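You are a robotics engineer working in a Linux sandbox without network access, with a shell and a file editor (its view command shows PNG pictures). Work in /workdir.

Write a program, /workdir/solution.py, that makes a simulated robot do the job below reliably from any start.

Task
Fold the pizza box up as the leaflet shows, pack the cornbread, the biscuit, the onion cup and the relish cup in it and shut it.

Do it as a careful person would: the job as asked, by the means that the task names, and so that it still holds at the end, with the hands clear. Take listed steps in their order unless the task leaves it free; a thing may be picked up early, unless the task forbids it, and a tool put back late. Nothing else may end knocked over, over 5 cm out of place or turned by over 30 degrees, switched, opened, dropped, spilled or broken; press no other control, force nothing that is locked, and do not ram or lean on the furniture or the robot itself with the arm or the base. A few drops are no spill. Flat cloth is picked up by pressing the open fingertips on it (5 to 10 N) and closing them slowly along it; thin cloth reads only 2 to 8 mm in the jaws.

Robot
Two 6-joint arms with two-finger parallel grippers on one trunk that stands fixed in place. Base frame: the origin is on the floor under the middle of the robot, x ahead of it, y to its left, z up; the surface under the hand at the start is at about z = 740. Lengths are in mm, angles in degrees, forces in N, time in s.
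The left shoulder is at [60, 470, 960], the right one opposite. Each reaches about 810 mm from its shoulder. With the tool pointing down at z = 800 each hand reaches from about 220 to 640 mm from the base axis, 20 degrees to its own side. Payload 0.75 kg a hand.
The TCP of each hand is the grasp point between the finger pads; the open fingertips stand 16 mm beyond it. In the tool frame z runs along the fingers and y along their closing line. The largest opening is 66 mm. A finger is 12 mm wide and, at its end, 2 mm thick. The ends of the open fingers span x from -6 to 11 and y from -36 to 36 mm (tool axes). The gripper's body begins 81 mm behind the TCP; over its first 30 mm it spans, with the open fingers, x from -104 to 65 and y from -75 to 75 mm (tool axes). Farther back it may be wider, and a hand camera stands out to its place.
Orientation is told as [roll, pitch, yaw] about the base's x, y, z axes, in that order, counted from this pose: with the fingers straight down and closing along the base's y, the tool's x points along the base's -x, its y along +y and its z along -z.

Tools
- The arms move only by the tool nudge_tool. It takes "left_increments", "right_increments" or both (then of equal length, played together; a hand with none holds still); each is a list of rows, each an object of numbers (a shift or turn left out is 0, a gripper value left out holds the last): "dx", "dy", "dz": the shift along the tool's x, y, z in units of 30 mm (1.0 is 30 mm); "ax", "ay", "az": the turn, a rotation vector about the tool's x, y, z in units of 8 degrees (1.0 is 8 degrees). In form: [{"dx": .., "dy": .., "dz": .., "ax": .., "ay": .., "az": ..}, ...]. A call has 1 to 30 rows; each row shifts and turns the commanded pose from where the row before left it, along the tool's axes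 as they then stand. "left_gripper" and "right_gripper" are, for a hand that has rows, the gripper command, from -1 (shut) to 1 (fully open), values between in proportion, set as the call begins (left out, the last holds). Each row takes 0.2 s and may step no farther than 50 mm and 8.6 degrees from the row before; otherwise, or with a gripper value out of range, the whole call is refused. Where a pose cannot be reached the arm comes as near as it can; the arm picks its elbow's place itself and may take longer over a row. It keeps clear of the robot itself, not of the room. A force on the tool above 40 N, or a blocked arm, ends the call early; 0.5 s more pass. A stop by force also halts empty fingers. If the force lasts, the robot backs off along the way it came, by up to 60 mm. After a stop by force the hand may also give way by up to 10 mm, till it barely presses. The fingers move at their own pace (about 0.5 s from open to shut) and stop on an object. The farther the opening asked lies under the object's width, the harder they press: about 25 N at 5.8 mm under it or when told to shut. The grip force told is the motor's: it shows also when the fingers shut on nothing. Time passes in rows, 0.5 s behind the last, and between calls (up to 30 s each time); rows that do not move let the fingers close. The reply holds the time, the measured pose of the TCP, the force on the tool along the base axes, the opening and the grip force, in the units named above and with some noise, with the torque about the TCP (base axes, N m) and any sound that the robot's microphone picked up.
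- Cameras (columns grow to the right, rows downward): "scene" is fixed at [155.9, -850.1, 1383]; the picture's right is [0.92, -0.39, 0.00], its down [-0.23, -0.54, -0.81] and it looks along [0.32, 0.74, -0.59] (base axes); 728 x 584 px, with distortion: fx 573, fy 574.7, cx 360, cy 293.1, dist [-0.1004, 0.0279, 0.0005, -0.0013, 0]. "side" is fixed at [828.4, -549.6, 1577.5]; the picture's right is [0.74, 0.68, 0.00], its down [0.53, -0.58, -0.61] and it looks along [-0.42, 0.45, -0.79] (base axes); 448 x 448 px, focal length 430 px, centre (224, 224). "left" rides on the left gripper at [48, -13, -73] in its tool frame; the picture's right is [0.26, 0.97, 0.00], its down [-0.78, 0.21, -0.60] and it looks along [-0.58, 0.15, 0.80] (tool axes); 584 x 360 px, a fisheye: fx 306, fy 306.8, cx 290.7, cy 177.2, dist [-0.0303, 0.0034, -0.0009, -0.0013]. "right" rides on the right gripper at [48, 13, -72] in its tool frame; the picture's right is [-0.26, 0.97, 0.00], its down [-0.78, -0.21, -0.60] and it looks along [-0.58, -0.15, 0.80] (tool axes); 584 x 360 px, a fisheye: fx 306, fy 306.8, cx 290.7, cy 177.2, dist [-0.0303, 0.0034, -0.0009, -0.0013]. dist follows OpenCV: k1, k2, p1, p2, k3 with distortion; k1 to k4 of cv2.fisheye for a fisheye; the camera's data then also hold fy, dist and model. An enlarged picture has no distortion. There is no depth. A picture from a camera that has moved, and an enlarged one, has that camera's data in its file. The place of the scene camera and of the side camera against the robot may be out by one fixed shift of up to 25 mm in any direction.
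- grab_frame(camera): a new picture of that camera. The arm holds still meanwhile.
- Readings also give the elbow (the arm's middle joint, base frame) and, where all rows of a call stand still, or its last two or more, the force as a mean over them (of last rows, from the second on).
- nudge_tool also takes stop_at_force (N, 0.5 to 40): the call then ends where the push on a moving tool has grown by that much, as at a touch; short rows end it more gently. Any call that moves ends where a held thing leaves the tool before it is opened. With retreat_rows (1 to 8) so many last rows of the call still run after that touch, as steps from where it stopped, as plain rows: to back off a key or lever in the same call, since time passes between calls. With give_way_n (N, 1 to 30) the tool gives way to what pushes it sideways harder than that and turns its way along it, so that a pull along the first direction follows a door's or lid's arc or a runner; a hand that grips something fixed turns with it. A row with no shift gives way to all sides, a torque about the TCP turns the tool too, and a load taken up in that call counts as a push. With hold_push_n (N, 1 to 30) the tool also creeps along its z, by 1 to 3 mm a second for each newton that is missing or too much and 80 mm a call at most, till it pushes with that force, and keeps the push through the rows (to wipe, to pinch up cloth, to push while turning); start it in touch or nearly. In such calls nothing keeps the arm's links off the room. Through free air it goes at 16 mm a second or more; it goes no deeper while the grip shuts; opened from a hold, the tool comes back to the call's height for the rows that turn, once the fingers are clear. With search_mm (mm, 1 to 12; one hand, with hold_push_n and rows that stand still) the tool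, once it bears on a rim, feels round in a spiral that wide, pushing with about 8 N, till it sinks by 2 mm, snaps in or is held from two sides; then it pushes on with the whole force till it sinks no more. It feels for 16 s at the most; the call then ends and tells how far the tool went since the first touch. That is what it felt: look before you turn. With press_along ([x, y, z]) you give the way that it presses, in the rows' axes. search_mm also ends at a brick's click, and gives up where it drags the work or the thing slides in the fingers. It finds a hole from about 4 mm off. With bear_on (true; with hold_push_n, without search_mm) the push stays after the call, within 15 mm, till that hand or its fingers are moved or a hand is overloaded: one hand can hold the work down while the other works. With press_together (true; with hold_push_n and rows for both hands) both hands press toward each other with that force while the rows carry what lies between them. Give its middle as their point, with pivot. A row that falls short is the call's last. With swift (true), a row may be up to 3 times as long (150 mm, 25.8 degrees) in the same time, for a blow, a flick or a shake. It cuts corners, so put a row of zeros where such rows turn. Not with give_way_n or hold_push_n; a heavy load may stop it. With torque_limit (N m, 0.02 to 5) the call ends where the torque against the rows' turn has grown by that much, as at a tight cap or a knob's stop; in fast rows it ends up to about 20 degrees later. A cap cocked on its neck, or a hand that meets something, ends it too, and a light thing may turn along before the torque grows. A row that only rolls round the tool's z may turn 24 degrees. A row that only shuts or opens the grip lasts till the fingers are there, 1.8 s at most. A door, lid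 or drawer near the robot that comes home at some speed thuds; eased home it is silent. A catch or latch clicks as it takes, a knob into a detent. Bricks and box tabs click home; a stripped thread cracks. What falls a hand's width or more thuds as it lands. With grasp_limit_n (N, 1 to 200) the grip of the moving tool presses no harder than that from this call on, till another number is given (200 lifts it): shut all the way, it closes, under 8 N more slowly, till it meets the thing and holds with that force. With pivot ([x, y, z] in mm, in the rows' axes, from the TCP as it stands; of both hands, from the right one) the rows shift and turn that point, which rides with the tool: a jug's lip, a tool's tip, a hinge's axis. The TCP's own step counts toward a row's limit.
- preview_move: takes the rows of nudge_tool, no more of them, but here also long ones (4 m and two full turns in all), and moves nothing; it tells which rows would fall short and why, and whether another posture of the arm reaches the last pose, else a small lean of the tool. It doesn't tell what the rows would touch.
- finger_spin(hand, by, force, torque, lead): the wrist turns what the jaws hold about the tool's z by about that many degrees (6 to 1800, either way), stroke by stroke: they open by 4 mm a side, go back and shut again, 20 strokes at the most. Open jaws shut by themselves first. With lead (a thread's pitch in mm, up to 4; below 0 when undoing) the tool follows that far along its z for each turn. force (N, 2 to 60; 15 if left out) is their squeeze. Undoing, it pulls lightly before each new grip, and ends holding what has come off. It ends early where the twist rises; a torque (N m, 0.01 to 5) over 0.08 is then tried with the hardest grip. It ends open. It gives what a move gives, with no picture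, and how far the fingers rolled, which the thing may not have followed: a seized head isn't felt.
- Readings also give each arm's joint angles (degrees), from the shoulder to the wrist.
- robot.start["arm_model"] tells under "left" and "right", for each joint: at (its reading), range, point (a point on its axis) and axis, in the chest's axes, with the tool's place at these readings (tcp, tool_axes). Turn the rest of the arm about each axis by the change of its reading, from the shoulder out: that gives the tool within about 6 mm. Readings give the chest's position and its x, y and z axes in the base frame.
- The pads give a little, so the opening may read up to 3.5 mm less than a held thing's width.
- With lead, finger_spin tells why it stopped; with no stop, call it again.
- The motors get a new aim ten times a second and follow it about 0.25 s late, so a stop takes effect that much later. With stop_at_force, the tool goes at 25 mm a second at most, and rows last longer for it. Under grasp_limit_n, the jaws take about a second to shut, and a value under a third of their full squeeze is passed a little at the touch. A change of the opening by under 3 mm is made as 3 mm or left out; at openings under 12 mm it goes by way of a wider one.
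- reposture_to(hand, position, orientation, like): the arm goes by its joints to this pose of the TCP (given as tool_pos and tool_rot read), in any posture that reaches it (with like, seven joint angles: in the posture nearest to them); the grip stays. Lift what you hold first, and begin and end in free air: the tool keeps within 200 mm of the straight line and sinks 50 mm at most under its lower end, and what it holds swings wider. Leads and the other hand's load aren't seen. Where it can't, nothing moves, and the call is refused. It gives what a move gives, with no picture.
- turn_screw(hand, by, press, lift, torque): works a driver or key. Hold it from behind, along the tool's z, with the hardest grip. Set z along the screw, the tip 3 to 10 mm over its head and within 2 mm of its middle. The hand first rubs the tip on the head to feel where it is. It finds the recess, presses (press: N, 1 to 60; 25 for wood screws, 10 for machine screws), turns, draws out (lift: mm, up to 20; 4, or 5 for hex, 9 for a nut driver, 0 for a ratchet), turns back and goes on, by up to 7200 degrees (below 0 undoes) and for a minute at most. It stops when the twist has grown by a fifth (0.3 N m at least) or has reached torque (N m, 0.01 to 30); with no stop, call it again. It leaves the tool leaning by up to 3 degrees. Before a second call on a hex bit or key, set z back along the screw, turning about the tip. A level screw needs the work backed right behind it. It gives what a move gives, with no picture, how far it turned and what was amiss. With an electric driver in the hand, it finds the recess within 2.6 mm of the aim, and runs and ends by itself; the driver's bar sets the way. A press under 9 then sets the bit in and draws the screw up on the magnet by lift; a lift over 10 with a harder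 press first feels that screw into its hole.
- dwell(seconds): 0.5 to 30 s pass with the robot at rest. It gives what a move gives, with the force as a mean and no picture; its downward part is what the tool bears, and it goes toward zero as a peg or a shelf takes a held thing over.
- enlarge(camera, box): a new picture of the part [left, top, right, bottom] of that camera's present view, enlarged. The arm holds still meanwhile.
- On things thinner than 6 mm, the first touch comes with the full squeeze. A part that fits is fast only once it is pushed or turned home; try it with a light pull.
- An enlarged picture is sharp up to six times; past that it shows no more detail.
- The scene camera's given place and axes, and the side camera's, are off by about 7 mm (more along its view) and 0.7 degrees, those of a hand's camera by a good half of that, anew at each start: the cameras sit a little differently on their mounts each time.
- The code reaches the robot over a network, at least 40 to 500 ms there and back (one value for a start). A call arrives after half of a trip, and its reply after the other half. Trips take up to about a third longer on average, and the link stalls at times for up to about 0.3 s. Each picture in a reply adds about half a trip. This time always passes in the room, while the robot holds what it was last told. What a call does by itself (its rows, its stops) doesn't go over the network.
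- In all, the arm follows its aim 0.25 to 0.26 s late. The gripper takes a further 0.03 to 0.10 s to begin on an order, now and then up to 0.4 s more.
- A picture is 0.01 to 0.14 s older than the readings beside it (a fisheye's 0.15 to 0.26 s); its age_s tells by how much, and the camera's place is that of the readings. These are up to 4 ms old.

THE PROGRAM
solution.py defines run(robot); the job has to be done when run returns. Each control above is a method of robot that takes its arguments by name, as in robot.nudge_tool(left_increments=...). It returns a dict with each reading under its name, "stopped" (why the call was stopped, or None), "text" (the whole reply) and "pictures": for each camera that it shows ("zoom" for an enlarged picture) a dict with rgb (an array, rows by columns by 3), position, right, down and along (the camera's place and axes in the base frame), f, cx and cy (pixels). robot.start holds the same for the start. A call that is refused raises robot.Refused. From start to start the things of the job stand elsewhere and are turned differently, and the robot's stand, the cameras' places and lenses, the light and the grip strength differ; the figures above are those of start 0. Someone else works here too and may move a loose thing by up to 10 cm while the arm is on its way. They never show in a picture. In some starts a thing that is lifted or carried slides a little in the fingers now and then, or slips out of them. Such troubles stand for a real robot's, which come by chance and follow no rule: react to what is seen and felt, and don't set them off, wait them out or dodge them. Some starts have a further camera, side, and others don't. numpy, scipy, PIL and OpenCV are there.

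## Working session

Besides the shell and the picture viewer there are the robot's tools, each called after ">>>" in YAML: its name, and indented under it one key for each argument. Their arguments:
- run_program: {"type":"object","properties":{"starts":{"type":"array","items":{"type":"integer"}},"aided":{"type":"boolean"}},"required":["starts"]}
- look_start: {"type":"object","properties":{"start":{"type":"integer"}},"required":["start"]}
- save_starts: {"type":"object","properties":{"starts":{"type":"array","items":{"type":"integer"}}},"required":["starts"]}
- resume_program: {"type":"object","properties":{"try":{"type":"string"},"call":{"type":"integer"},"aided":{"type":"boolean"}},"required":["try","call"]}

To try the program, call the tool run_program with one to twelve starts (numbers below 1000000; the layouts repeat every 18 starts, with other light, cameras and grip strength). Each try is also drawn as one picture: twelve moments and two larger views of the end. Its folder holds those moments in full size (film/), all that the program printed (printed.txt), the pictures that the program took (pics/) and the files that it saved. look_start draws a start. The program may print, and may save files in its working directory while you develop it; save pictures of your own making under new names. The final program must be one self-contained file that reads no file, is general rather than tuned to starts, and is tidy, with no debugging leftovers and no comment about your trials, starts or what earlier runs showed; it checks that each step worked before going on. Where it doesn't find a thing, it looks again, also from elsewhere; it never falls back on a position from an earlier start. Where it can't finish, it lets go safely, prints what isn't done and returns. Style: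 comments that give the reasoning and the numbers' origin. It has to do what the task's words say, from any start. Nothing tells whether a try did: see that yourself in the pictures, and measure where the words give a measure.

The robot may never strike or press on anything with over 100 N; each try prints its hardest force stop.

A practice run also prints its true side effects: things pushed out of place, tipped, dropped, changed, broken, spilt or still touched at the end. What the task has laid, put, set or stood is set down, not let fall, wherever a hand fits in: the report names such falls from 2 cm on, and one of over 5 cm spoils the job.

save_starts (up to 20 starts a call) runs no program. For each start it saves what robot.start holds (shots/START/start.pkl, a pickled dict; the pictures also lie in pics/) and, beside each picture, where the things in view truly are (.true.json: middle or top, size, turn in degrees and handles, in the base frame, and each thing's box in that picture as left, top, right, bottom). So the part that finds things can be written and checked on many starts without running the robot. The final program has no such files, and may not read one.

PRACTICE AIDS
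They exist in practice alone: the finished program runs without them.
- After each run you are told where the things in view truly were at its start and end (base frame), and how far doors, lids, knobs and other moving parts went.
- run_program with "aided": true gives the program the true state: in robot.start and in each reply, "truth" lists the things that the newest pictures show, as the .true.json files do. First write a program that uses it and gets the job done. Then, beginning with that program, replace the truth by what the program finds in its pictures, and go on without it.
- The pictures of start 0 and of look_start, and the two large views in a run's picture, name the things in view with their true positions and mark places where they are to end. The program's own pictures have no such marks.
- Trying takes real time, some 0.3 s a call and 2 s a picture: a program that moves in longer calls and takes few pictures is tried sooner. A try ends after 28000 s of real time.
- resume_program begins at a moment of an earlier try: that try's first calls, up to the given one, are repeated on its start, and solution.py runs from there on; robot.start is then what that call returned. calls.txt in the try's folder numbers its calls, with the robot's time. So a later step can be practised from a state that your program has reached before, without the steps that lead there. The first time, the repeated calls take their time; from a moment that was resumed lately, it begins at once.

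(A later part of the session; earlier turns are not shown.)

>>> run_program:
  starts: [2,3,5,6,8,9,10,13,14,15,16,17]
  aided: true

```text
start 2: the program crashed; ended at 97 s after 68 calls; force stops 0; side effects: none; picture: runs/059_start2/film.png
truly, at the start (base frame, mm): pizza box middle [446.0, -103.0, 753.0], turned -179.0 degrees; cornbread middle [321.0, 208.0, 766.0], turned -86.0 degrees; pizza box inside top [446.0, -105.0, 755.0], turned -179.0 degrees; biscuit middle [401.0, 209.0, 765.0], turned 91.0 degrees; onion cup middle [480.0, 211.0, 766.0], turned 91.0 degrees; relish cup middle [561.0, 217.0, 775.0], turned 92.0 degrees; sheet pan middle [469.0, 303.0, 757.0], turned 69.0 degrees; pizza box right side middle [328.0, -106.0, 753.0], turned to -0.0 degrees (shut 90.0, open 0.0); pizza box right front ear middle [325.0, 17.0, 753.0], turned to 0.0 degrees (shut 90.0, open 0.0); pizza box front wall middle [443.0, 20.0, 753.0], turned to 0.0 degrees (shut 90.0, open 0.0); black packing board middle [446.0, -125.0, 746.0], turned -89.0 degrees; pizza box wall top middle [443.0, 50.0, 753.0], turned to 0.0 degrees (shut 90.0, open 0.0); pizza box inner wall middle [442.0, 79.0, 753.0], turned to 0.0 degrees (shut 90.0, open 0.0); pizza box right back ear middle [330.0, -228.0, 753.0], turned to 0.0 degrees (shut 90.0, open 0.0); pizza box back wall middle [448.0, -226.0, 753.0], turned to -0.0 degrees (shut 90.0, open 0.0); pizza box left side middle [564.0, -101.0, 753.0], turned to -0.0 degrees (shut 90.0, open 0.0)
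truly, at the end (base frame, mm): pizza box middle [446.0, -103.0, 753.0], turned -179.0 degrees; cornbread middle [321.0, 208.0, 766.0], turned -86.0 degrees; pizza box inside top [446.0, -105.0, 755.0], turned -179.0 degrees; biscuit middle [401.0, 209.0, 765.0], turned 91.0 degrees; onion cup middle [480.0, 211.0, 766.0], turned 91.0 degrees; relish cup middle [561.0, 217.0, 775.0], turned 92.0 degrees; pizza box right lid wing middle [343.0, -350.0, 753.0], turned to 0.0 degrees (shut 90.0, open 0.0); pizza box lid middle [451.0, -344.0, 753.0], turned to 0.0 degrees (shut 90.0, open 0.0); pizza box inner wall middle [442.0, 79.0, 753.0], turned to 0.0 degrees (shut 90.0, open 0.0); pizza box wall top middle [443.0, 50.0, 753.0], turned to 0.0 degrees (shut 90.0, open 0.0); pizza box right back ear middle [330.0, -228.0, 753.0], turned to 0.0 degrees (shut 90.0, open 0.0); pizza box right front ear middle [325.0, 17.0, 753.0], turned to 0.0 degrees (shut 90.0, open 0.0); pizza box lid flap middle [453.0, -458.0, 753.0], turned to -0.0 degrees (shut 90.0, open 0.0); pizza box front wall middle [443.0, 20.0, 753.0], turned to 0.0 degrees (shut 90.0, open 0.0); pizza box back wall middle [448.0, -226.0, 753.0], turned to -0.0 degrees (shut 90.0, open 0.0); sheet pan middle [469.0, 303.0, 757.0], turned 69.0 degrees
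truly, parts that move: pizza box right side turns from 90 (shut) to 0 (open) degrees: -0 at the start, -0 to -0 on the way, -0 at the end; pizza box right front ear turns from 90 (shut) to 0 (open) degrees: 0 at the start, 0 to 0 on the way, 0 at the end; pizza box front wall turns from 90 (shut) to 0 (open) degrees: 0 at the start, 0 to 0 on the way, 0 at the end; pizza box wall top turns from 90 (shut) to 0 (open) degrees: 0 at the start, 0 to 0 on the way, 0 at the end; pizza box inner wall turns from 90 (shut) to 0 (open) degrees: 0 at the start, 0 to 0 on the way, 0 at the end; pizza box right back ear turns from 90 (shut) to 0 (open) degrees: 0 at the start, 0 to 0 on the way, 0 at the end; pizza box back wall turns from 90 (shut) to 0 (open) degrees: -0 at the start, -0 to -0 on the way, -0 at the end; pizza box left side turns from 90 (shut) to 0 (open) degrees: -0 at the start, -0 to -0 on the way, -0 at the end
== find the blank 0 t0 real0
gauge [ 4.9  0.5 -0.1]
64 m0.98 [ 450.9 -102.6    1.3] [446.0, -103.0] 1.0 
FAILED 64 Traceback (most recent call last):
  File "solution.py", line 1654, in run
    _LOG['states'][name]=(_N[0],_save(j));print('==',name,_N[0],'t%.0f'%j.rig.reply['clock'],'real%.0f'%(_tm.time()-t0))
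                                ~~~~~^^^
  File "solution.py", line 1640, in _save
    return _pk.dumps(dict(errors=j.eyes.errors,box=None if j.box is None else j.box.values,arms={h:(tuple(a.aim),a.sent,a.lead,a.misreading) for h,a in j.rig.arms.items()},places={f.name:p for f,p in j.places.items()},rest={k:v for k,v in vars(j).items() if k not in('rig','left','right','eyes','box','places')}))
           ~~~~~~~~~^^^^^^^^^^^^^^^^^^^^^^^^^^^^^^^^^^^^^^^^^^^^^^^^^^^^^^^^^^^^^^^^^^^^^^^^^^^^^^^^^^^^^^^^^^^^^^^^^^^^^^^^^^^^^^^^^^^^^^^^^^^^^^^^^^^^^^^^^^^^^^^^^^^^^^^^^^^^^^^^^^^^^^^^^^^^^^^^^^^^^^^^^^^^^^^^^^^^^^^^^^^^^^^^^^^^^^^^^^^^^^^^^^^^^^^^^^^^^^^^^^^^^^^^^^^^^^^^^^^^^^^^^^^^^^^^^^^^^^^^^^^^^^^^^^^^^
AttributeError: Can't get local object '_plan.<locals>.<lambda>'
 [('_save', 1640)]
{'nudge_tool': 43, 'dwell': 14, 'left': 12, 'right': 12, 'scene': 4, 'side': 2} cpu 7
Traceback (most recent call last):
  File "solution.py", line 1662, in run
    _LOG['states']['end']=(_N[0],_save(j));_pk.dump(_LOG,open('log.pkl','wb'));print('\n'*3000)
                                 ~~~~~^^^
  File "solution.py", line 1640, in _save
    return _pk.dumps(dict(errors=j.eyes.errors,box=None if j.box is None else j.box.values,arms={h:(tuple(a.aim),a.sent,a.lead,a.misreading) for h,a in j.rig.arms.items()},places={f.name:p for f,p in j.places.items()},rest={k:v for k,v in vars(j).items() if k not in('rig','left','right','eyes','box','places')}))
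           ~~~~~~~~~^^^^^^^^^^^^^^^^^^^^^^^^^^^^^^^^^^^^^^^^^^^^^^^^^^^^^^^^^^^^^^^^^^^^^^^^^^^^^^^^^^^^^^^^^^^^^^^^^^^^^^^^^^^^^^^^^^^^^^^^^^^^^^^^^^^^^^^^^^^^^^^^^^^^^^^^^^^^^^^^^^^^^^^^^^^^^^^^^^^^^^^^^^^^^^^^^^^^^^^^^^^^^^^^^^^^^^^^^^^^^^^^^^^^^^^^^^^^^^^^^^^^^^^^^^^^^^^^^^^^^^^^^^^^^^^^^^^^^^^^^^^^^^^^^^^^^
AttributeError: Can't get local object '_plan.<locals>.<lambda>'

start 3: the program crashed; ended at 88 s after 68 calls; force stops 0; side effects: none; picture: runs/059_start3/film.png
truly, at the start (base frame, mm): pizza box middle [449.0, -138.0, 753.0], turned 180.0 degrees; cornbread middle [328.0, 174.0, 772.0], turned -86.0 degrees; pizza box inside top [449.0, -140.0, 755.0], turned 180.0 degrees; biscuit middle [409.0, 179.0, 775.0], turned 88.0 degrees; onion cup middle [491.0, 175.0, 766.0], turned 90.0 degrees; relish cup middle [570.0, 175.0, 766.0], turned 90.0 degrees; pizza box right side middle [331.0, -138.0, 753.0], turned to 0.0 degrees (shut 90.0, open 0.0); black packing board middle [449.0, -160.0, 746.0], turned -90.0 degrees; pizza box right back ear middle [331.0, -260.0, 753.0], turned to 0.0 degrees (shut 90.0, open 0.0); pizza box back wall middle [449.0, -261.0, 753.0], turned to 0.0 degrees (shut 90.0, open 0.0); pizza box right front ear middle [332.0, -15.0, 753.0], turned to -0.0 degrees (shut 90.0, open 0.0); pizza box front wall middle [450.0, -15.0, 753.0], turned to 0.0 degrees (shut 90.0, open 0.0); pizza box wall top middle [450.0, 15.0, 754.0], turned to 0.0 degrees (shut 90.0, open 0.0); pizza box left side middle [568.0, -138.0, 753.0], turned to 0.0 degrees (shut 90.0, open 0.0); pizza box inner wall middle [450.0, 44.0, 754.0], turned to 0.0 degrees (shut 90.0, open 0.0); pizza box left back ear middle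 [567.0, -261.0, 753.0], turned to 0.0 degrees (shut 90.0, open 0.0)
truly, at the end (base frame, mm): pizza box middle [449.0, -138.0, 753.0], turned 180.0 degrees; cornbread middle [328.0, 174.0, 772.0], turned -86.0 degrees; pizza box inside top [449.0, -140.0, 755.0], turned 180.0 degrees; biscuit middle [409.0, 179.0, 775.0], turned 88.0 degrees; onion cup middle [491.0, 175.0, 766.0], turned 90.0 degrees; relish cup middle [570.0, 175.0, 766.0], turned 90.0 degrees; pizza box right lid wing middle [341.0, -383.0, 753.0], turned to -0.0 degrees (shut 90.0, open 0.0); pizza box lid middle [449.0, -379.0, 753.0], turned to -0.0 degrees (shut 90.0, open 0.0); pizza box inner wall middle [450.0, 44.0, 754.0], turned to 0.0 degrees (shut 90.0, open 0.0); pizza box wall top middle [450.0, 15.0, 754.0], turned to 0.0 degrees (shut 90.0, open 0.0); pizza box right front ear middle [332.0, -15.0, 753.0], turned to -0.0 degrees (shut 90.0, open 0.0); pizza box right back ear middle [331.0, -260.0, 753.0], turned to 0.0 degrees (shut 90.0, open 0.0); pizza box front wall middle [450.0, -15.0, 753.0], turned to 0.0 degrees (shut 90.0, open 0.0); pizza box lid flap middle [449.0, -493.0, 753.0], turned to 0.0 degrees (shut 90.0, open 0.0); pizza box back wall middle [449.0, -261.0, 753.0], turned to 0.0 degrees (shut 90.0, open 0.0); pizza box left lid wing middle [557.0, -383.0, 753.0], turned to -0.0 degrees (shut 90.0, open 0.0)
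truly, parts that move: pizza box right side turns from 90 (shut) to 0 (open) degrees: 0 at the start, 0 to 0 on the way, 0 at the end; pizza box right back ear turns from 90 (shut) to 0 (open) degrees: 0 at the start, 0 to 0 on the way, 0 at the end; pizza box back wall turns from 90 (shut) to 0 (open) degrees: 0 at the start, 0 to 0 on the way, 0 at the end; pizza box right front ear turns from 90 (shut) to 0 (open) degrees: -0 at the start, -0 to -0 on the way, -0 at the end; pizza box front wall turns from 90 (shut) to 0 (open) degrees: 0 at the start, 0 to 0 on the way, 0 at the end; pizza box wall top turns from 90 (shut) to 0 (open) degrees: 0 at the start, 0 to 0 on the way, 0 at the end; pizza box left side turns from 90 (shut) to 0 (open) degrees: 0 at the start, 0 to 0 on the way, 0 at the end; pizza box inner wall turns from 90 (shut) to 0 (open) degrees: 0 at the start, 0 to 0 on the way, 0 at the end
== find the blank 0 t0 real0
gauge [ 3.4 -2.6  0.8]
64 m0.95 [ 452.5 -140.7   -0.2] [449.0, -138.0] 0.0 
FAILED 64 Traceback (most recent call last):
  File "solution.py", line 1654, in run
    _LOG['states'][name]=(_N[0],_save(j));print('==',name,_N[0],'t%.0f'%j.rig.reply['clock'],'real%.0f'%(_tm.time()-t0))
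                                ~~~~~^^^
  File "solution.py", line 1640, in _save
    return _pk.dumps(dict(errors=j.eyes.errors,box=None if j.box is None else j.box.values,arms={h:(tuple(a.aim),a.sent,a.lead,a.misreading) for h,a in j.rig.arms.items()},places={f.name:p for f,p in j.places.items()},rest={k:v for k,v in vars(j).items() if k not in('rig','left','right','eyes','box','places')}))
           ~~~~~~~~~^^^^^^^^^^^^^^^^^^^^^^^^^^^^^^^^^^^^^^^^^^^^^^^^^^^^^^^^^^^^^^^^^^^^^^^^^^^^^^^^^^^^^^^^^^^^^^^^^^^^^^^^^^^^^^^^^^^^^^^^^^^^^^^^^^^^^^^^^^^^^^^^^^^^^^^^^^^^^^^^^^^^^^^^^^^^^^^^^^^^^^^^^^^^^^^^^^^^^^^^^^^^^^^^^^^^^^^^^^^^^^^^^^^^^^^^^^^^^^^^^^^^^^^^^^^^^^^^^^^^^^^^^^^^^^^^^^^^^^^^^^^^^^^^^^^^^
AttributeError: Can't get local object '_plan.<locals>.<lambda>'
 [('_save', 1640)]
{'nudge_tool': 41, 'dwell': 14, 'left': 12, 'right': 14, 'scene': 4, 'side': 2} cpu 7
Traceback (most recent call last):
  File "solution.py", line 1662, in run
    _LOG['states']['end']=(_N[0],_save(j));_pk.dump(_LOG,open('log.pkl','wb'));print('\n'*3000)
                                 ~~~~~^^^
  File "solution.py", line 1640, in _save
    return _pk.dumps(dict(errors=j.eyes.errors,box=None if j.box is None else j.box.values,arms={h:(tuple(a.aim),a.sent,a.lead,a.misreading) for h,a in j.rig.arms.items()},places={f.name:p for f,p in j.places.items()},rest={k:v for k,v in vars(j).items() if k not in('rig','left','right','eyes','box','places')}))
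           ~~~~~~~~~^^^^^^^^^^^^^^^^^^^^^^^^^^^^^^^^^^^^^^^^^^^^^^^^^^^^^^^^^^^^^^^^^^^^^^^^^^^^^^^^^^^^^^^^^^^^^^^^^^^^^^^^^^^^^^^^^^^^^^^^^^^^^^^^^^^^^^^^^^^^^^^^^^^^^^^^^^^^^^^^^^^^^^^^^^^^^^^^^^^^^^^^^^^^^^^^^^^^^^^^^^^^^^^^^^^^^^^^^^^^^^^^^^^^^^^^^^^^^^^^^^^^^^^^^^^^^^^^^^^^^^^^^^^^^^^^^^^^^^^^^^^^^^^^^^^^^
AttributeError: Can't get local object '_plan.<locals>.<lambda>'

start 5: the program crashed; ended at 97 s after 68 calls; force stops 0; side effects: none; picture: runs/059_start5/film.png
truly, at the start (base frame, mm): pizza box middle [495.0, -56.0, 753.0], turned -180.0 degrees; cornbread middle [378.0, 256.0, 773.0], turned -86.0 degrees; pizza box inside top [495.0, -58.0, 755.0], turned -180.0 degrees; biscuit middle [455.0, 257.0, 769.0], turned 90.0 degrees; onion cup middle [534.0, 258.0, 770.0], turned 90.0 degrees; relish cup middle [609.0, 285.0, 770.0], turned 74.0 degrees; pizza box right side middle [377.0, -57.0, 753.0], turned to 0.0 degrees (shut 90.0, open 0.0); pizza box right back ear middle [378.0, -179.0, 753.0], turned to 0.0 degrees (shut 90.0, open 0.0); pizza box right front ear middle [376.0, 66.0, 753.0], turned to -0.0 degrees (shut 90.0, open 0.0); black packing board middle [495.0, -78.0, 746.0], turned -90.0 degrees; pizza box back wall middle [496.0, -179.0, 753.0], turned to -0.0 degrees (shut 90.0, open 0.0); pizza box front wall middle [494.0, 67.0, 753.0], turned to -0.0 degrees (shut 90.0, open 0.0); pizza box right lid wing middle [389.0, -301.0, 753.0], turned to 0.0 degrees (shut 90.0, open 0.0); pizza box wall top middle [494.0, 97.0, 753.0], turned to -0.0 degrees (shut 90.0, open 0.0); pizza box inner wall middle [494.0, 127.0, 753.0], turned to 0.0 degrees (shut 90.0, open 0.0); pizza box lid middle [497.0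, -297.0, 753.0], turned to 0.0 degrees (shut 90.0, open 0.0)
truly, at the end (base frame, mm): pizza box middle [495.0, -56.0, 753.0], turned -180.0 degrees; cornbread middle [378.0, 256.0, 773.0], turned -86.0 degrees; pizza box inside top [495.0, -58.0, 755.0], turned -180.0 degrees; biscuit middle [455.0, 257.0, 769.0], turned 90.0 degrees; onion cup middle [534.0, 258.0, 770.0], turned 90.0 degrees; relish cup middle [609.0, 285.0, 770.0], turned 74.0 degrees; pizza box right lid wing middle [389.0, -301.0, 753.0], turned to 0.0 degrees (shut 90.0, open 0.0); pizza box right back ear middle [378.0, -179.0, 753.0], turned to 0.0 degrees (shut 90.0, open 0.0); pizza box right front ear middle [376.0, 66.0, 753.0], turned to -0.0 degrees (shut 90.0, open 0.0); pizza box lid middle [497.0, -297.0, 753.0], turned to 0.0 degrees (shut 90.0, open 0.0); pizza box inner wall middle [494.0, 127.0, 753.0], turned to 0.0 degrees (shut 90.0, open 0.0); pizza box wall top middle [494.0, 97.0, 753.0], turned to -0.0 degrees (shut 90.0, open 0.0); sheet pan middle [514.0, 287.0, 757.0], turned 94.0 degrees; pizza box front wall middle [494.0, 67.0, 753.0], turned to -0.0 degrees (shut 90.0, open 0.0); pizza box back wall middle [496.0, -179.0, 753.0], turned to -0.0 degrees (shut 90.0, open 0.0); pizza box lid flap middle [497.0, -411.0, 753.0], turned to 0.0 degrees (shut 90.0, open 0.0)
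truly, parts that move: pizza box right side turns from 90 (shut) to 0 (open) degrees: 0 at the start, 0 to 0 on the way, 0 at the end; pizza box right back ear turns from 90 (shut) to 0 (open) degrees: 0 at the start, 0 to 0 on the way, 0 at the end; pizza box right front ear turns from 90 (shut) to 0 (open) degrees: -0 at the start, -0 to -0 on the way, -0 at the end; pizza box back wall turns from 90 (shut) to 0 (open) degrees: -0 at the start, -0 to -0 on the way, -0 at the end; pizza box front wall turns from 90 (shut) to 0 (open) degrees: -0 at the start, -0 to -0 on the way, -0 at the end; pizza box right lid wing turns from 90 (shut) to 0 (open) degrees: 0 at the start, 0 to 0 on the way, 0 at the end; pizza box wall top turns from 90 (shut) to 0 (open) degrees: -0 at the start, -0 to -0 on the way, -0 at the end; pizza box inner wall turns from 90 (shut) to 0 (open) degrees: 0 at the start, 0 to 0 on the way, 0 at the end
== find the blank 0 t0 real0
gauge [3.7 9.9 2.3]
64 m0.97 [498.5 -46.1   1.7] [495.0, -56.0] 0.0 
FAILED 64 Traceback (most recent call last):
  File "solution.py", line 1654, in run
    _LOG['states'][name]=(_N[0],_save(j));print('==',name,_N[0],'t%.0f'%j.rig.reply['clock'],'real%.0f'%(_tm.time()-t0))
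                                ~~~~~^^^
  File "solution.py", line 1640, in _save
    return _pk.dumps(dict(errors=j.eyes.errors,box=None if j.box is None else j.box.values,arms={h:(tuple(a.aim),a.sent,a.lead,a.misreading) for h,a in j.rig.arms.items()},places={f.name:p for f,p in j.places.items()},rest={k:v for k,v in vars(j).items() if k not in('rig','left','right','eyes','box','places')}))
           ~~~~~~~~~^^^^^^^^^^^^^^^^^^^^^^^^^^^^^^^^^^^^^^^^^^^^^^^^^^^^^^^^^^^^^^^^^^^^^^^^^^^^^^^^^^^^^^^^^^^^^^^^^^^^^^^^^^^^^^^^^^^^^^^^^^^^^^^^^^^^^^^^^^^^^^^^^^^^^^^^^^^^^^^^^^^^^^^^^^^^^^^^^^^^^^^^^^^^^^^^^^^^^^^^^^^^^^^^^^^^^^^^^^^^^^^^^^^^^^^^^^^^^^^^^^^^^^^^^^^^^^^^^^^^^^^^^^^^^^^^^^^^^^^^^^^^^^^^^^^^^
AttributeError: Can't get local object '_plan.<locals>.<lambda>'
 [('_save', 1640)]
{'nudge_tool': 42, 'dwell': 14, 'left': 12, 'right': 15, 'scene': 3, 'side': 2} cpu 8
Traceback (most recent call last):
  File "solution.py", line 1662, in run
    _LOG['states']['end']=(_N[0],_save(j));_pk.dump(_LOG,open('log.pkl','wb'));print('\n'*3000)
                                 ~~~~~^^^
  File "solution.py", line 1640, in _save
    return _pk.dumps(dict(errors=j.eyes.errors,box=None if j.box is None else j.box.values,arms={h:(tuple(a.aim),a.sent,a.lead,a.misreading) for h,a in j.rig.arms.items()},places={f.name:p for f,p in j.places.items()},rest={k:v for k,v in vars(j).items() if k not in('rig','left','right','eyes','box','places')}))
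           ~~~~~~~~~^^^^^^^^^^^^^^^^^^^^^^^^^^^^^^^^^^^^^^^^^^^^^^^^^^^^^^^^^^^^^^^^^^^^^^^^^^^^^^^^^^^^^^^^^^^^^^^^^^^^^^^^^^^^^^^^^^^^^^^^^^^^^^^^^^^^^^^^^^^^^^^^^^^^^^^^^^^^^^^^^^^^^^^^^^^^^^^^^^^^^^^^^^^^^^^^^^^^^^^^^^^^^^^^^^^^^^^^^^^^^^^^^^^^^^^^^^^^^^^^^^^^^^^^^^^^^^^^^^^^^^^^^^^^^^^^^^^^^^^^^^^^^^^^^^^^^
AttributeError: Can't get local object '_plan.<locals>.<lambda>'

start 6: the program crashed; ended at 89 s after 68 calls; force stops 0; side effects: none; picture: runs/059_start6/film.png
truly, at the start (base frame, mm): pizza box middle [449.0, -159.0, 753.0], turned 179.0 degrees; cornbread middle [333.0, 150.0, 774.0], turned -89.0 degrees; pizza box inside top [449.0, -161.0, 755.0], turned 179.0 degrees; biscuit middle [415.0, 157.0, 774.0], turned 89.0 degrees; onion cup middle [497.0, 184.0, 770.0], turned 92.0 degrees; relish cup middle [572.0, 153.0, 770.0], turned 89.0 degrees; pizza box right side middle [330.0, -157.0, 753.0], turned to -0.0 degrees (shut 90.0, open 0.0); sheet pan middle [462.0, 196.0, 757.0], turned 81.0 degrees; pizza box right front ear middle [332.0, -35.0, 753.0], turned to -0.0 degrees (shut 90.0, open 0.0); pizza box inner wall middle [451.0, 24.0, 753.0], turned to 0.0 degrees (shut 90.0, open 0.0); pizza box right back ear middle [329.0, -280.0, 753.0], turned to 0.0 degrees (shut 90.0, open 0.0); pizza box wall top middle [450.0, -6.0, 753.0], turned to 0.0 degrees (shut 90.0, open 0.0); black packing board middle [448.0, -181.0, 746.0], turned -91.0 degrees; pizza box front wall middle [450.0, -36.0, 753.0], turned to -0.0 degrees (shut 90.0, open 0.0); pizza box back wall middle [447.0, -282.0, 753.0], turned to 0.0 degrees (shut 90.0, open 0.0); pizza box left side middle [567.0, -160.0, 753.0], turned to -0.0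 degrees (shut 90.0, open 0.0)
truly, at the end (base frame, mm): pizza box middle [449.0, -159.0, 753.0], turned 179.0 degrees; cornbread middle [333.0, 150.0, 774.0], turned -89.0 degrees; pizza box inside top [449.0, -161.0, 755.0], turned 179.0 degrees; biscuit middle [415.0, 157.0, 774.0], turned 89.0 degrees; onion cup middle [497.0, 184.0, 770.0], turned 92.0 degrees; relish cup middle [572.0, 153.0, 770.0], turned 89.0 degrees; pizza box right lid wing middle [338.0, -402.0, 753.0], turned to 0.0 degrees (shut 90.0, open 0.0); pizza box lid middle [446.0, -400.0, 753.0], turned to -0.0 degrees (shut 90.0, open 0.0); pizza box inner wall middle [451.0, 24.0, 753.0], turned to 0.0 degrees (shut 90.0, open 0.0); pizza box wall top middle [450.0, -6.0, 753.0], turned to 0.0 degrees (shut 90.0, open 0.0); pizza box right front ear middle [332.0, -35.0, 753.0], turned to -0.0 degrees (shut 90.0, open 0.0); pizza box right back ear middle [329.0, -280.0, 753.0], turned to 0.0 degrees (shut 90.0, open 0.0); pizza box lid flap middle [444.0, -513.0, 753.0], turned to 0.0 degrees (shut 90.0, open 0.0); pizza box front wall middle [450.0, -36.0, 753.0], turned to -0.0 degrees (shut 90.0, open 0.0); pizza box back wall middle [447.0, -282.0, 753.0], turned to 0.0 degrees (shut 90.0, open 0.0); sheet pan middle [462.0, 196.0, 757.0], turned 81.0 degrees
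truly, parts that move: pizza box right side turns from 90 (shut) to 0 (open) degrees: -0 at the start, -0 to -0 on the way, -0 at the end; pizza box right front ear turns from 90 (shut) to 0 (open) degrees: -0 at the start, -0 to -0 on the way, -0 at the end; pizza box inner wall turns from 90 (shut) to 0 (open) degrees: 0 at the start, 0 to 0 on the way, 0 at the end; pizza box right back ear turns from 90 (shut) to 0 (open) degrees: 0 at the start, 0 to 0 on the way, 0 at the end; pizza box wall top turns from 90 (shut) to 0 (open) degrees: 0 at the start, 0 to 0 on the way, 0 at the end; pizza box front wall turns from 90 (shut) to 0 (open) degrees: -0 at the start, -0 to -0 on the way, -0 at the end; pizza box back wall turns from 90 (shut) to 0 (open) degrees: 0 at the start, 0 to 0 on the way, 0 at the end; pizza box left side turns from 90 (shut) to 0 (open) degrees: -0 at the start, -0 to -0 on the way, -0 at the end
== find the blank 0 t0 real0
gauge [ 1.2 -2.3 -0.5]
64 m0.97 [ 450.1 -161.5   -0.8] [449.0, -159.0] -1.0 
FAILED 64 Traceback (most recent call last):
  File "solution.py", line 1654, in run
    _LOG['states'][name]=(_N[0],_save(j));print('==',name,_N[0],'t%.0f'%j.rig.reply['clock'],'real%.0f'%(_tm.time()-t0))
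                                ~~~~~^^^
  File "solution.py", line 1640, in _save
    return _pk.dumps(dict(errors=j.eyes.errors,box=None if j.box is None else j.box.values,arms={h:(tuple(a.aim),a.sent,a.lead,a.misreading) for h,a in j.rig.arms.items()},places={f.name:p for f,p in j.places.items()},rest={k:v for k,v in vars(j).items() if k not in('rig','left','right','eyes','box','places')}))
           ~~~~~~~~~^^^^^^^^^^^^^^^^^^^^^^^^^^^^^^^^^^^^^^^^^^^^^^^^^^^^^^^^^^^^^^^^^^^^^^^^^^^^^^^^^^^^^^^^^^^^^^^^^^^^^^^^^^^^^^^^^^^^^^^^^^^^^^^^^^^^^^^^^^^^^^^^^^^^^^^^^^^^^^^^^^^^^^^^^^^^^^^^^^^^^^^^^^^^^^^^^^^^^^^^^^^^^^^^^^^^^^^^^^^^^^^^^^^^^^^^^^^^^^^^^^^^^^^^^^^^^^^^^^^^^^^^^^^^^^^^^^^^^^^^^^^^^^^^^^^^^
AttributeError: Can't get local object '_plan.<locals>.<lambda>'
 [('_save', 1640)]
{'nudge_tool': 40, 'dwell': 13, 'left': 11, 'right': 12, 'scene': 3, 'side': 2} cpu 7
Traceback (most recent call last):
  File "solution.py", line 1662, in run
    _LOG['states']['end']=(_N[0],_save(j));_pk.dump(_LOG,open('log.pkl','wb'));print('\n'*3000)
                                 ~~~~~^^^
  File "solution.py", line 1640, in _save
    return _pk.dumps(dict(errors=j.eyes.errors,box=None if j.box is None else j.box.values,arms={h:(tuple(a.aim),a.sent,a.lead,a.misreading) for h,a in j.rig.arms.items()},places={f.name:p for f,p in j.places.items()},rest={k:v for k,v in vars(j).items() if k not in('rig','left','right','eyes','box','places')}))
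           ~~~~~~~~~^^^^^^^^^^^^^^^^^^^^^^^^^^^^^^^^^^^^^^^^^^^^^^^^^^^^^^^^^^^^^^^^^^^^^^^^^^^^^^^^^^^^^^^^^^^^^^^^^^^^^^^^^^^^^^^^^^^^^^^^^^^^^^^^^^^^^^^^^^^^^^^^^^^^^^^^^^^^^^^^^^^^^^^^^^^^^^^^^^^^^^^^^^^^^^^^^^^^^^^^^^^^^^^^^^^^^^^^^^^^^^^^^^^^^^^^^^^^^^^^^^^^^^^^^^^^^^^^^^^^^^^^^^^^^^^^^^^^^^^^^^^^^^^^^^^^^
AttributeError: Can't get local object '_plan.<locals>.<lambda>'

start 8: the program crashed; ended at 93 s after 68 calls; force stops 0; side effects: none; picture: runs/059_start8/film.png
truly, at the start (base frame, mm): pizza box middle [441.0, -55.0, 753.0], turned 179.0 degrees; cornbread middle [326.0, 259.0, 770.0], turned -88.0 degrees; pizza box inside top [441.0, -57.0, 755.0], turned 179.0 degrees; biscuit middle [399.0, 245.0, 773.0], turned 102.0 degrees; onion cup middle [476.0, 254.0, 770.0], turned 101.0 degrees; relish cup middle [553.0, 269.0, 770.0], turned 101.0 degrees; pizza box right side middle [323.0, -54.0, 753.0], turned to 0.0 degrees (shut 90.0, open 0.0); pizza box right front ear middle [324.0, 69.0, 753.0], turned to -0.0 degrees (shut 90.0, open 0.0); black packing board middle [441.0, -77.0, 746.0], turned -91.0 degrees; pizza box front wall middle [442.0, 68.0, 753.0], turned to -0.0 degrees (shut 90.0, open 0.0); sheet pan middle [426.0, 275.0, 757.0], turned -92.0 degrees; pizza box wall top middle [442.0, 98.0, 753.0], turned to -0.0 degrees (shut 90.0, open 0.0); pizza box right back ear middle [322.0, -177.0, 753.0], turned to 0.0 degrees (shut 90.0, open 0.0); pizza box inner wall middle [442.0, 127.0, 753.0], turned to 0.0 degrees (shut 90.0, open 0.0); pizza box back wall middle [440.0, -178.0, 753.0], turned to -0.0 degrees (shut 90.0, open 0.0); pizza box left side middle [559.0, -56.0, 753.0], turned to 0.0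 degrees (shut 90.0, open 0.0)
truly, at the end (base frame, mm): pizza box middle [441.0, -55.0, 753.0], turned 179.0 degrees; cornbread middle [326.0, 259.0, 770.0], turned -88.0 degrees; pizza box inside top [441.0, -57.0, 755.0], turned 179.0 degrees; biscuit middle [399.0, 245.0, 773.0], turned 102.0 degrees; onion cup middle [476.0, 254.0, 770.0], turned 101.0 degrees; relish cup middle [553.0, 269.0, 770.0], turned 101.0 degrees; pizza box right lid wing middle [331.0, -299.0, 753.0], turned to 0.0 degrees (shut 90.0, open 0.0); pizza box lid middle [438.0, -296.0, 753.0], turned to 0.0 degrees (shut 90.0, open 0.0); pizza box inner wall middle [442.0, 127.0, 753.0], turned to 0.0 degrees (shut 90.0, open 0.0); sheet pan middle [426.0, 275.0, 757.0], turned -92.0 degrees; pizza box wall top middle [442.0, 98.0, 753.0], turned to -0.0 degrees (shut 90.0, open 0.0); pizza box right back ear middle [322.0, -177.0, 753.0], turned to 0.0 degrees (shut 90.0, open 0.0); pizza box right front ear middle [324.0, 69.0, 753.0], turned to -0.0 degrees (shut 90.0, open 0.0); pizza box lid flap middle [437.0, -410.0, 753.0], turned to 0.0 degrees (shut 90.0, open 0.0); pizza box back wall middle [440.0, -178.0, 753.0], turned to -0.0 degrees (shut 90.0, open 0.0); pizza box front wall middle [442.0, 68.0, 753.0], turned to -0.0 degrees (shut 90.0, open 0.0)
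truly, parts that move: pizza box right side turns from 90 (shut) to 0 (open) degrees: 0 at the start, 0 to 0 on the way, 0 at the end; pizza box right front ear turns from 90 (shut) to 0 (open) degrees: -0 at the start, -0 to -0 on the way, -0 at the end; pizza box front wall turns from 90 (shut) to 0 (open) degrees: -0 at the start, -0 to -0 on the way, -0 at the end; pizza box wall top turns from 90 (shut) to 0 (open) degrees: -0 at the start, -0 to -0 on the way, -0 at the end; pizza box right back ear turns from 90 (shut) to 0 (open) degrees: 0 at the start, 0 to 0 on the way, 0 at the end; pizza box inner wall turns from 90 (shut) to 0 (open) degrees: 0 at the start, 0 to 0 on the way, 0 at the end; pizza box back wall turns from 90 (shut) to 0 (open) degrees: -0 at the start, -0 to -0 on the way, -0 at the end; pizza box left side turns from 90 (shut) to 0 (open) degrees: 0 at the start, 0 to 0 on the way, 0 at the end
== find the blank 0 t0 real0
gauge [1.9 4.  0.3]
64 m0.95 [443.  -51.3   0.1] [441.0, -55.0] -1.0 
FAILED 64 Traceback (most recent call last):
  File "solution.py", line 1654, in run
    _LOG['states'][name]=(_N[0],_save(j));print('==',name,_N[0],'t%.0f'%j.rig.reply['clock'],'real%.0f'%(_tm.time()-t0))
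                                ~~~~~^^^
  File "solution.py", line 1640, in _save
    return _pk.dumps(dict(errors=j.eyes.errors,box=None if j.box is None else j.box.values,arms={h:(tuple(a.aim),a.sent,a.lead,a.misreading) for h,a in j.rig.arms.items()},places={f.name:p for f,p in j.places.items()},rest={k:v for k,v in vars(j).items() if k not in('rig','left','right','eyes','box','places')}))
           ~~~~~~~~~^^^^^^^^^^^^^^^^^^^^^^^^^^^^^^^^^^^^^^^^^^^^^^^^^^^^^^^^^^^^^^^^^^^^^^^^^^^^^^^^^^^^^^^^^^^^^^^^^^^^^^^^^^^^^^^^^^^^^^^^^^^^^^^^^^^^^^^^^^^^^^^^^^^^^^^^^^^^^^^^^^^^^^^^^^^^^^^^^^^^^^^^^^^^^^^^^^^^^^^^^^^^^^^^^^^^^^^^^^^^^^^^^^^^^^^^^^^^^^^^^^^^^^^^^^^^^^^^^^^^^^^^^^^^^^^^^^^^^^^^^^^^^^^^^^^^^
AttributeError: Can't get local object '_plan.<locals>.<lambda>'
 [('_save', 1640)]
{'nudge_tool': 40, 'dwell': 14, 'left': 13, 'right': 13, 'scene': 3, 'side': 2} cpu 7
Traceback (most recent call last):
  File "solution.py", line 1662, in run
    _LOG['states']['end']=(_N[0],_save(j));_pk.dump(_LOG,open('log.pkl','wb'));print('\n'*3000)
                                 ~~~~~^^^
  File "solution.py", line 1640, in _save
    return _pk.dumps(dict(errors=j.eyes.errors,box=None if j.box is None else j.box.values,arms={h:(tuple(a.aim),a.sent,a.lead,a.misreading) for h,a in j.rig.arms.items()},places={f.name:p for f,p in j.places.items()},rest={k:v for k,v in vars(j).items() if k not in('rig','left','right','eyes','box','places')}))
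           ~~~~~~~~~^^^^^^^^^^^^^^^^^^^^^^^^^^^^^^^^^^^^^^^^^^^^^^^^^^^^^^^^^^^^^^^^^^^^^^^^^^^^^^^^^^^^^^^^^^^^^^^^^^^^^^^^^^^^^^^^^^^^^^^^^^^^^^^^^^^^^^^^^^^^^^^^^^^^^^^^^^^^^^^^^^^^^^^^^^^^^^^^^^^^^^^^^^^^^^^^^^^^^^^^^^^^^^^^^^^^^^^^^^^^^^^^^^^^^^^^^^^^^^^^^^^^^^^^^^^^^^^^^^^^^^^^^^^^^^^^^^^^^^^^^^^^^^^^^^^^^
AttributeError: Can't get local object '_plan.<locals>.<lambda>'

start 9: the program crashed; ended at 103 s after 68 calls; force stops 0; side effects: none; picture: runs/059_start9/film.png
truly, at the start (base frame, mm): pizza box middle [450.0, -177.0, 753.0], turned -176.0 degrees; cornbread middle [368.0, 124.0, 766.0], turned -86.0 degrees; pizza box inside top [450.0, -179.0, 755.0], turned -176.0 degrees; biscuit middle [448.0, 126.0, 765.0], turned 91.0 degrees; onion cup middle [520.0, 153.0, 773.0], turned 80.0 degrees; relish cup middle [595.0, 132.0, 770.0], turned 80.0 degrees; pizza box right side middle [332.0, -185.0, 753.0], turned to -0.0 degrees (shut 90.0, open 0.0); pizza box right front ear middle [324.0, -62.0, 753.0], turned to -0.0 degrees (shut 90.0, open 0.0); black packing board middle [495.0, -208.0, 746.0], turned -89.0 degrees; pizza box front wall middle [442.0, -54.0, 753.0], turned to -0.0 degrees (shut 90.0, open 0.0); pizza box right back ear middle [340.0, -307.0, 753.0], turned to 0.0 degrees (shut 90.0, open 0.0); pizza box back wall middle [458.0, -300.0, 753.0], turned to -0.0 degrees (shut 90.0, open 0.0); pizza box wall top middle [440.0, -24.0, 753.0], turned to -0.0 degrees (shut 90.0, open 0.0); pizza box left side middle [568.0, -169.0, 753.0], turned to 0.0 degrees (shut 90.0, open 0.0); pizza box inner wall middle [438.0, 5.0, 753.0], turned to 0.0 degrees (shut 90.0, open 0.0); pizza box left front ear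 middle [559.0, -47.0, 753.0], turned to -0.0 degrees (shut 90.0, open 0.0)
truly, at the end (base frame, mm): pizza box middle [450.0, -177.0, 753.0], turned -176.0 degrees; cornbread middle [368.0, 124.0, 766.0], turned -86.0 degrees; pizza box inside top [450.0, -179.0, 755.0], turned -176.0 degrees; biscuit middle [448.0, 126.0, 765.0], turned 91.0 degrees; onion cup middle [520.0, 153.0, 773.0], turned 80.0 degrees; relish cup middle [595.0, 132.0, 770.0], turned 80.0 degrees; pizza box right lid wing middle [358.0, -428.0, 753.0], turned to 0.0 degrees (shut 90.0, open 0.0); pizza box inner wall middle [438.0, 5.0, 753.0], turned to 0.0 degrees (shut 90.0, open 0.0); pizza box lid middle [466.0, -418.0, 753.0], turned to 0.0 degrees (shut 90.0, open 0.0); pizza box wall top middle [440.0, -24.0, 753.0], turned to -0.0 degrees (shut 90.0, open 0.0); pizza box right back ear middle [340.0, -307.0, 753.0], turned to 0.0 degrees (shut 90.0, open 0.0); pizza box right front ear middle [324.0, -62.0, 753.0], turned to -0.0 degrees (shut 90.0, open 0.0); pizza box front wall middle [442.0, -54.0, 753.0], turned to -0.0 degrees (shut 90.0, open 0.0); pizza box back wall middle [458.0, -300.0, 753.0], turned to -0.0 degrees (shut 90.0, open 0.0); pizza box lid flap middle [473.0, -531.0, 753.0], turned to 0.0 degrees (shut 90.0, open 0.0); sheet pan middle [516.0, 190.0, 757.0], turned -111.0 degrees
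truly, parts that move: pizza box right side turns from 90 (shut) to 0 (open) degrees: -0 at the start, -0 to -0 on the way, -0 at the end; pizza box right front ear turns from 90 (shut) to 0 (open) degrees: -0 at the start, -0 to -0 on the way, -0 at the end; pizza box front wall turns from 90 (shut) to 0 (open) degrees: -0 at the start, -0 to -0 on the way, -0 at the end; pizza box right back ear turns from 90 (shut) to 0 (open) degrees: 0 at the start, 0 to 0 on the way, 0 at the end; pizza box back wall turns from 90 (shut) to 0 (open) degrees: -0 at the start, -0 to -0 on the way, -0 at the end; pizza box wall top turns from 90 (shut) to 0 (open) degrees: -0 at the start, -0 to -0 on the way, -0 at the end; pizza box left side turns from 90 (shut) to 0 (open) degrees: 0 at the start, 0 to 0 on the way, 0 at the end; pizza box inner wall turns from 90 (shut) to 0 (open) degrees: 0 at the start, 0 to 0 on the way, 0 at the end
== find the blank 0 t0 real0
gauge [-3.2 -3.2  0.7]
64 m0.93 [ 446.5 -180.     3.2] [450.0, -177.0] 4.0 
FAILED 64 Traceback (most recent call last):
  File "solution.py", line 1654, in run
    _LOG['states'][name]=(_N[0],_save(j));print('==',name,_N[0],'t%.0f'%j.rig.reply['clock'],'real%.0f'%(_tm.time()-t0))
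                                ~~~~~^^^
  File "solution.py", line 1640, in _save
    return _pk.dumps(dict(errors=j.eyes.errors,box=None if j.box is None else j.box.values,arms={h:(tuple(a.aim),a.sent,a.lead,a.misreading) for h,a in j.rig.arms.items()},places={f.name:p for f,p in j.places.items()},rest={k:v for k,v in vars(j).items() if k not in('rig','left','right','eyes','box','places')}))
           ~~~~~~~~~^^^^^^^^^^^^^^^^^^^^^^^^^^^^^^^^^^^^^^^^^^^^^^^^^^^^^^^^^^^^^^^^^^^^^^^^^^^^^^^^^^^^^^^^^^^^^^^^^^^^^^^^^^^^^^^^^^^^^^^^^^^^^^^^^^^^^^^^^^^^^^^^^^^^^^^^^^^^^^^^^^^^^^^^^^^^^^^^^^^^^^^^^^^^^^^^^^^^^^^^^^^^^^^^^^^^^^^^^^^^^^^^^^^^^^^^^^^^^^^^^^^^^^^^^^^^^^^^^^^^^^^^^^^^^^^^^^^^^^^^^^^^^^^^^^^^^
AttributeError: Can't get local object '_plan.<locals>.<lambda>'
 [('_save', 1640)]
{'nudge_tool': 44, 'dwell': 16, 'left': 13, 'right': 14, 'scene': 4, 'side': 2} cpu 7
Traceback (most recent call last):
  File "solution.py", line 1662, in run
    _LOG['states']['end']=(_N[0],_save(j));_pk.dump(_LOG,open('log.pkl','wb'));print('\n'*3000)
                                 ~~~~~^^^
  File "solution.py", line 1640, in _save
    return _pk.dumps(dict(errors=j.eyes.errors,box=None if j.box is None else j.box.values,arms={h:(tuple(a.aim),a.sent,a.lead,a.misreading) for h,a in j.rig.arms.items()},places={f.name:p for f,p in j.places.items()},rest={k:v for k,v in vars(j).items() if k not in('rig','left','right','eyes','box','places')}))
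           ~~~~~~~~~^^^^^^^^^^^^^^^^^^^^^^^^^^^^^^^^^^^^^^^^^^^^^^^^^^^^^^^^^^^^^^^^^^^^^^^^^^^^^^^^^^^^^^^^^^^^^^^^^^^^^^^^^^^^^^^^^^^^^^^^^^^^^^^^^^^^^^^^^^^^^^^^^^^^^^^^^^^^^^^^^^^^^^^^^^^^^^^^^^^^^^^^^^^^^^^^^^^^^^^^^^^^^^^^^^^^^^^^^^^^^^^^^^^^^^^^^^^^^^^^^^^^^^^^^^^^^^^^^^^^^^^^^^^^^^^^^^^^^^^^^^^^^^^^^^^^^
AttributeError: Can't get local object '_plan.<locals>.<lambda>'

start 10: the program crashed; ended at 107 s after 68 calls; force stops 0; side effects: none; picture: runs/059_start10/film.png
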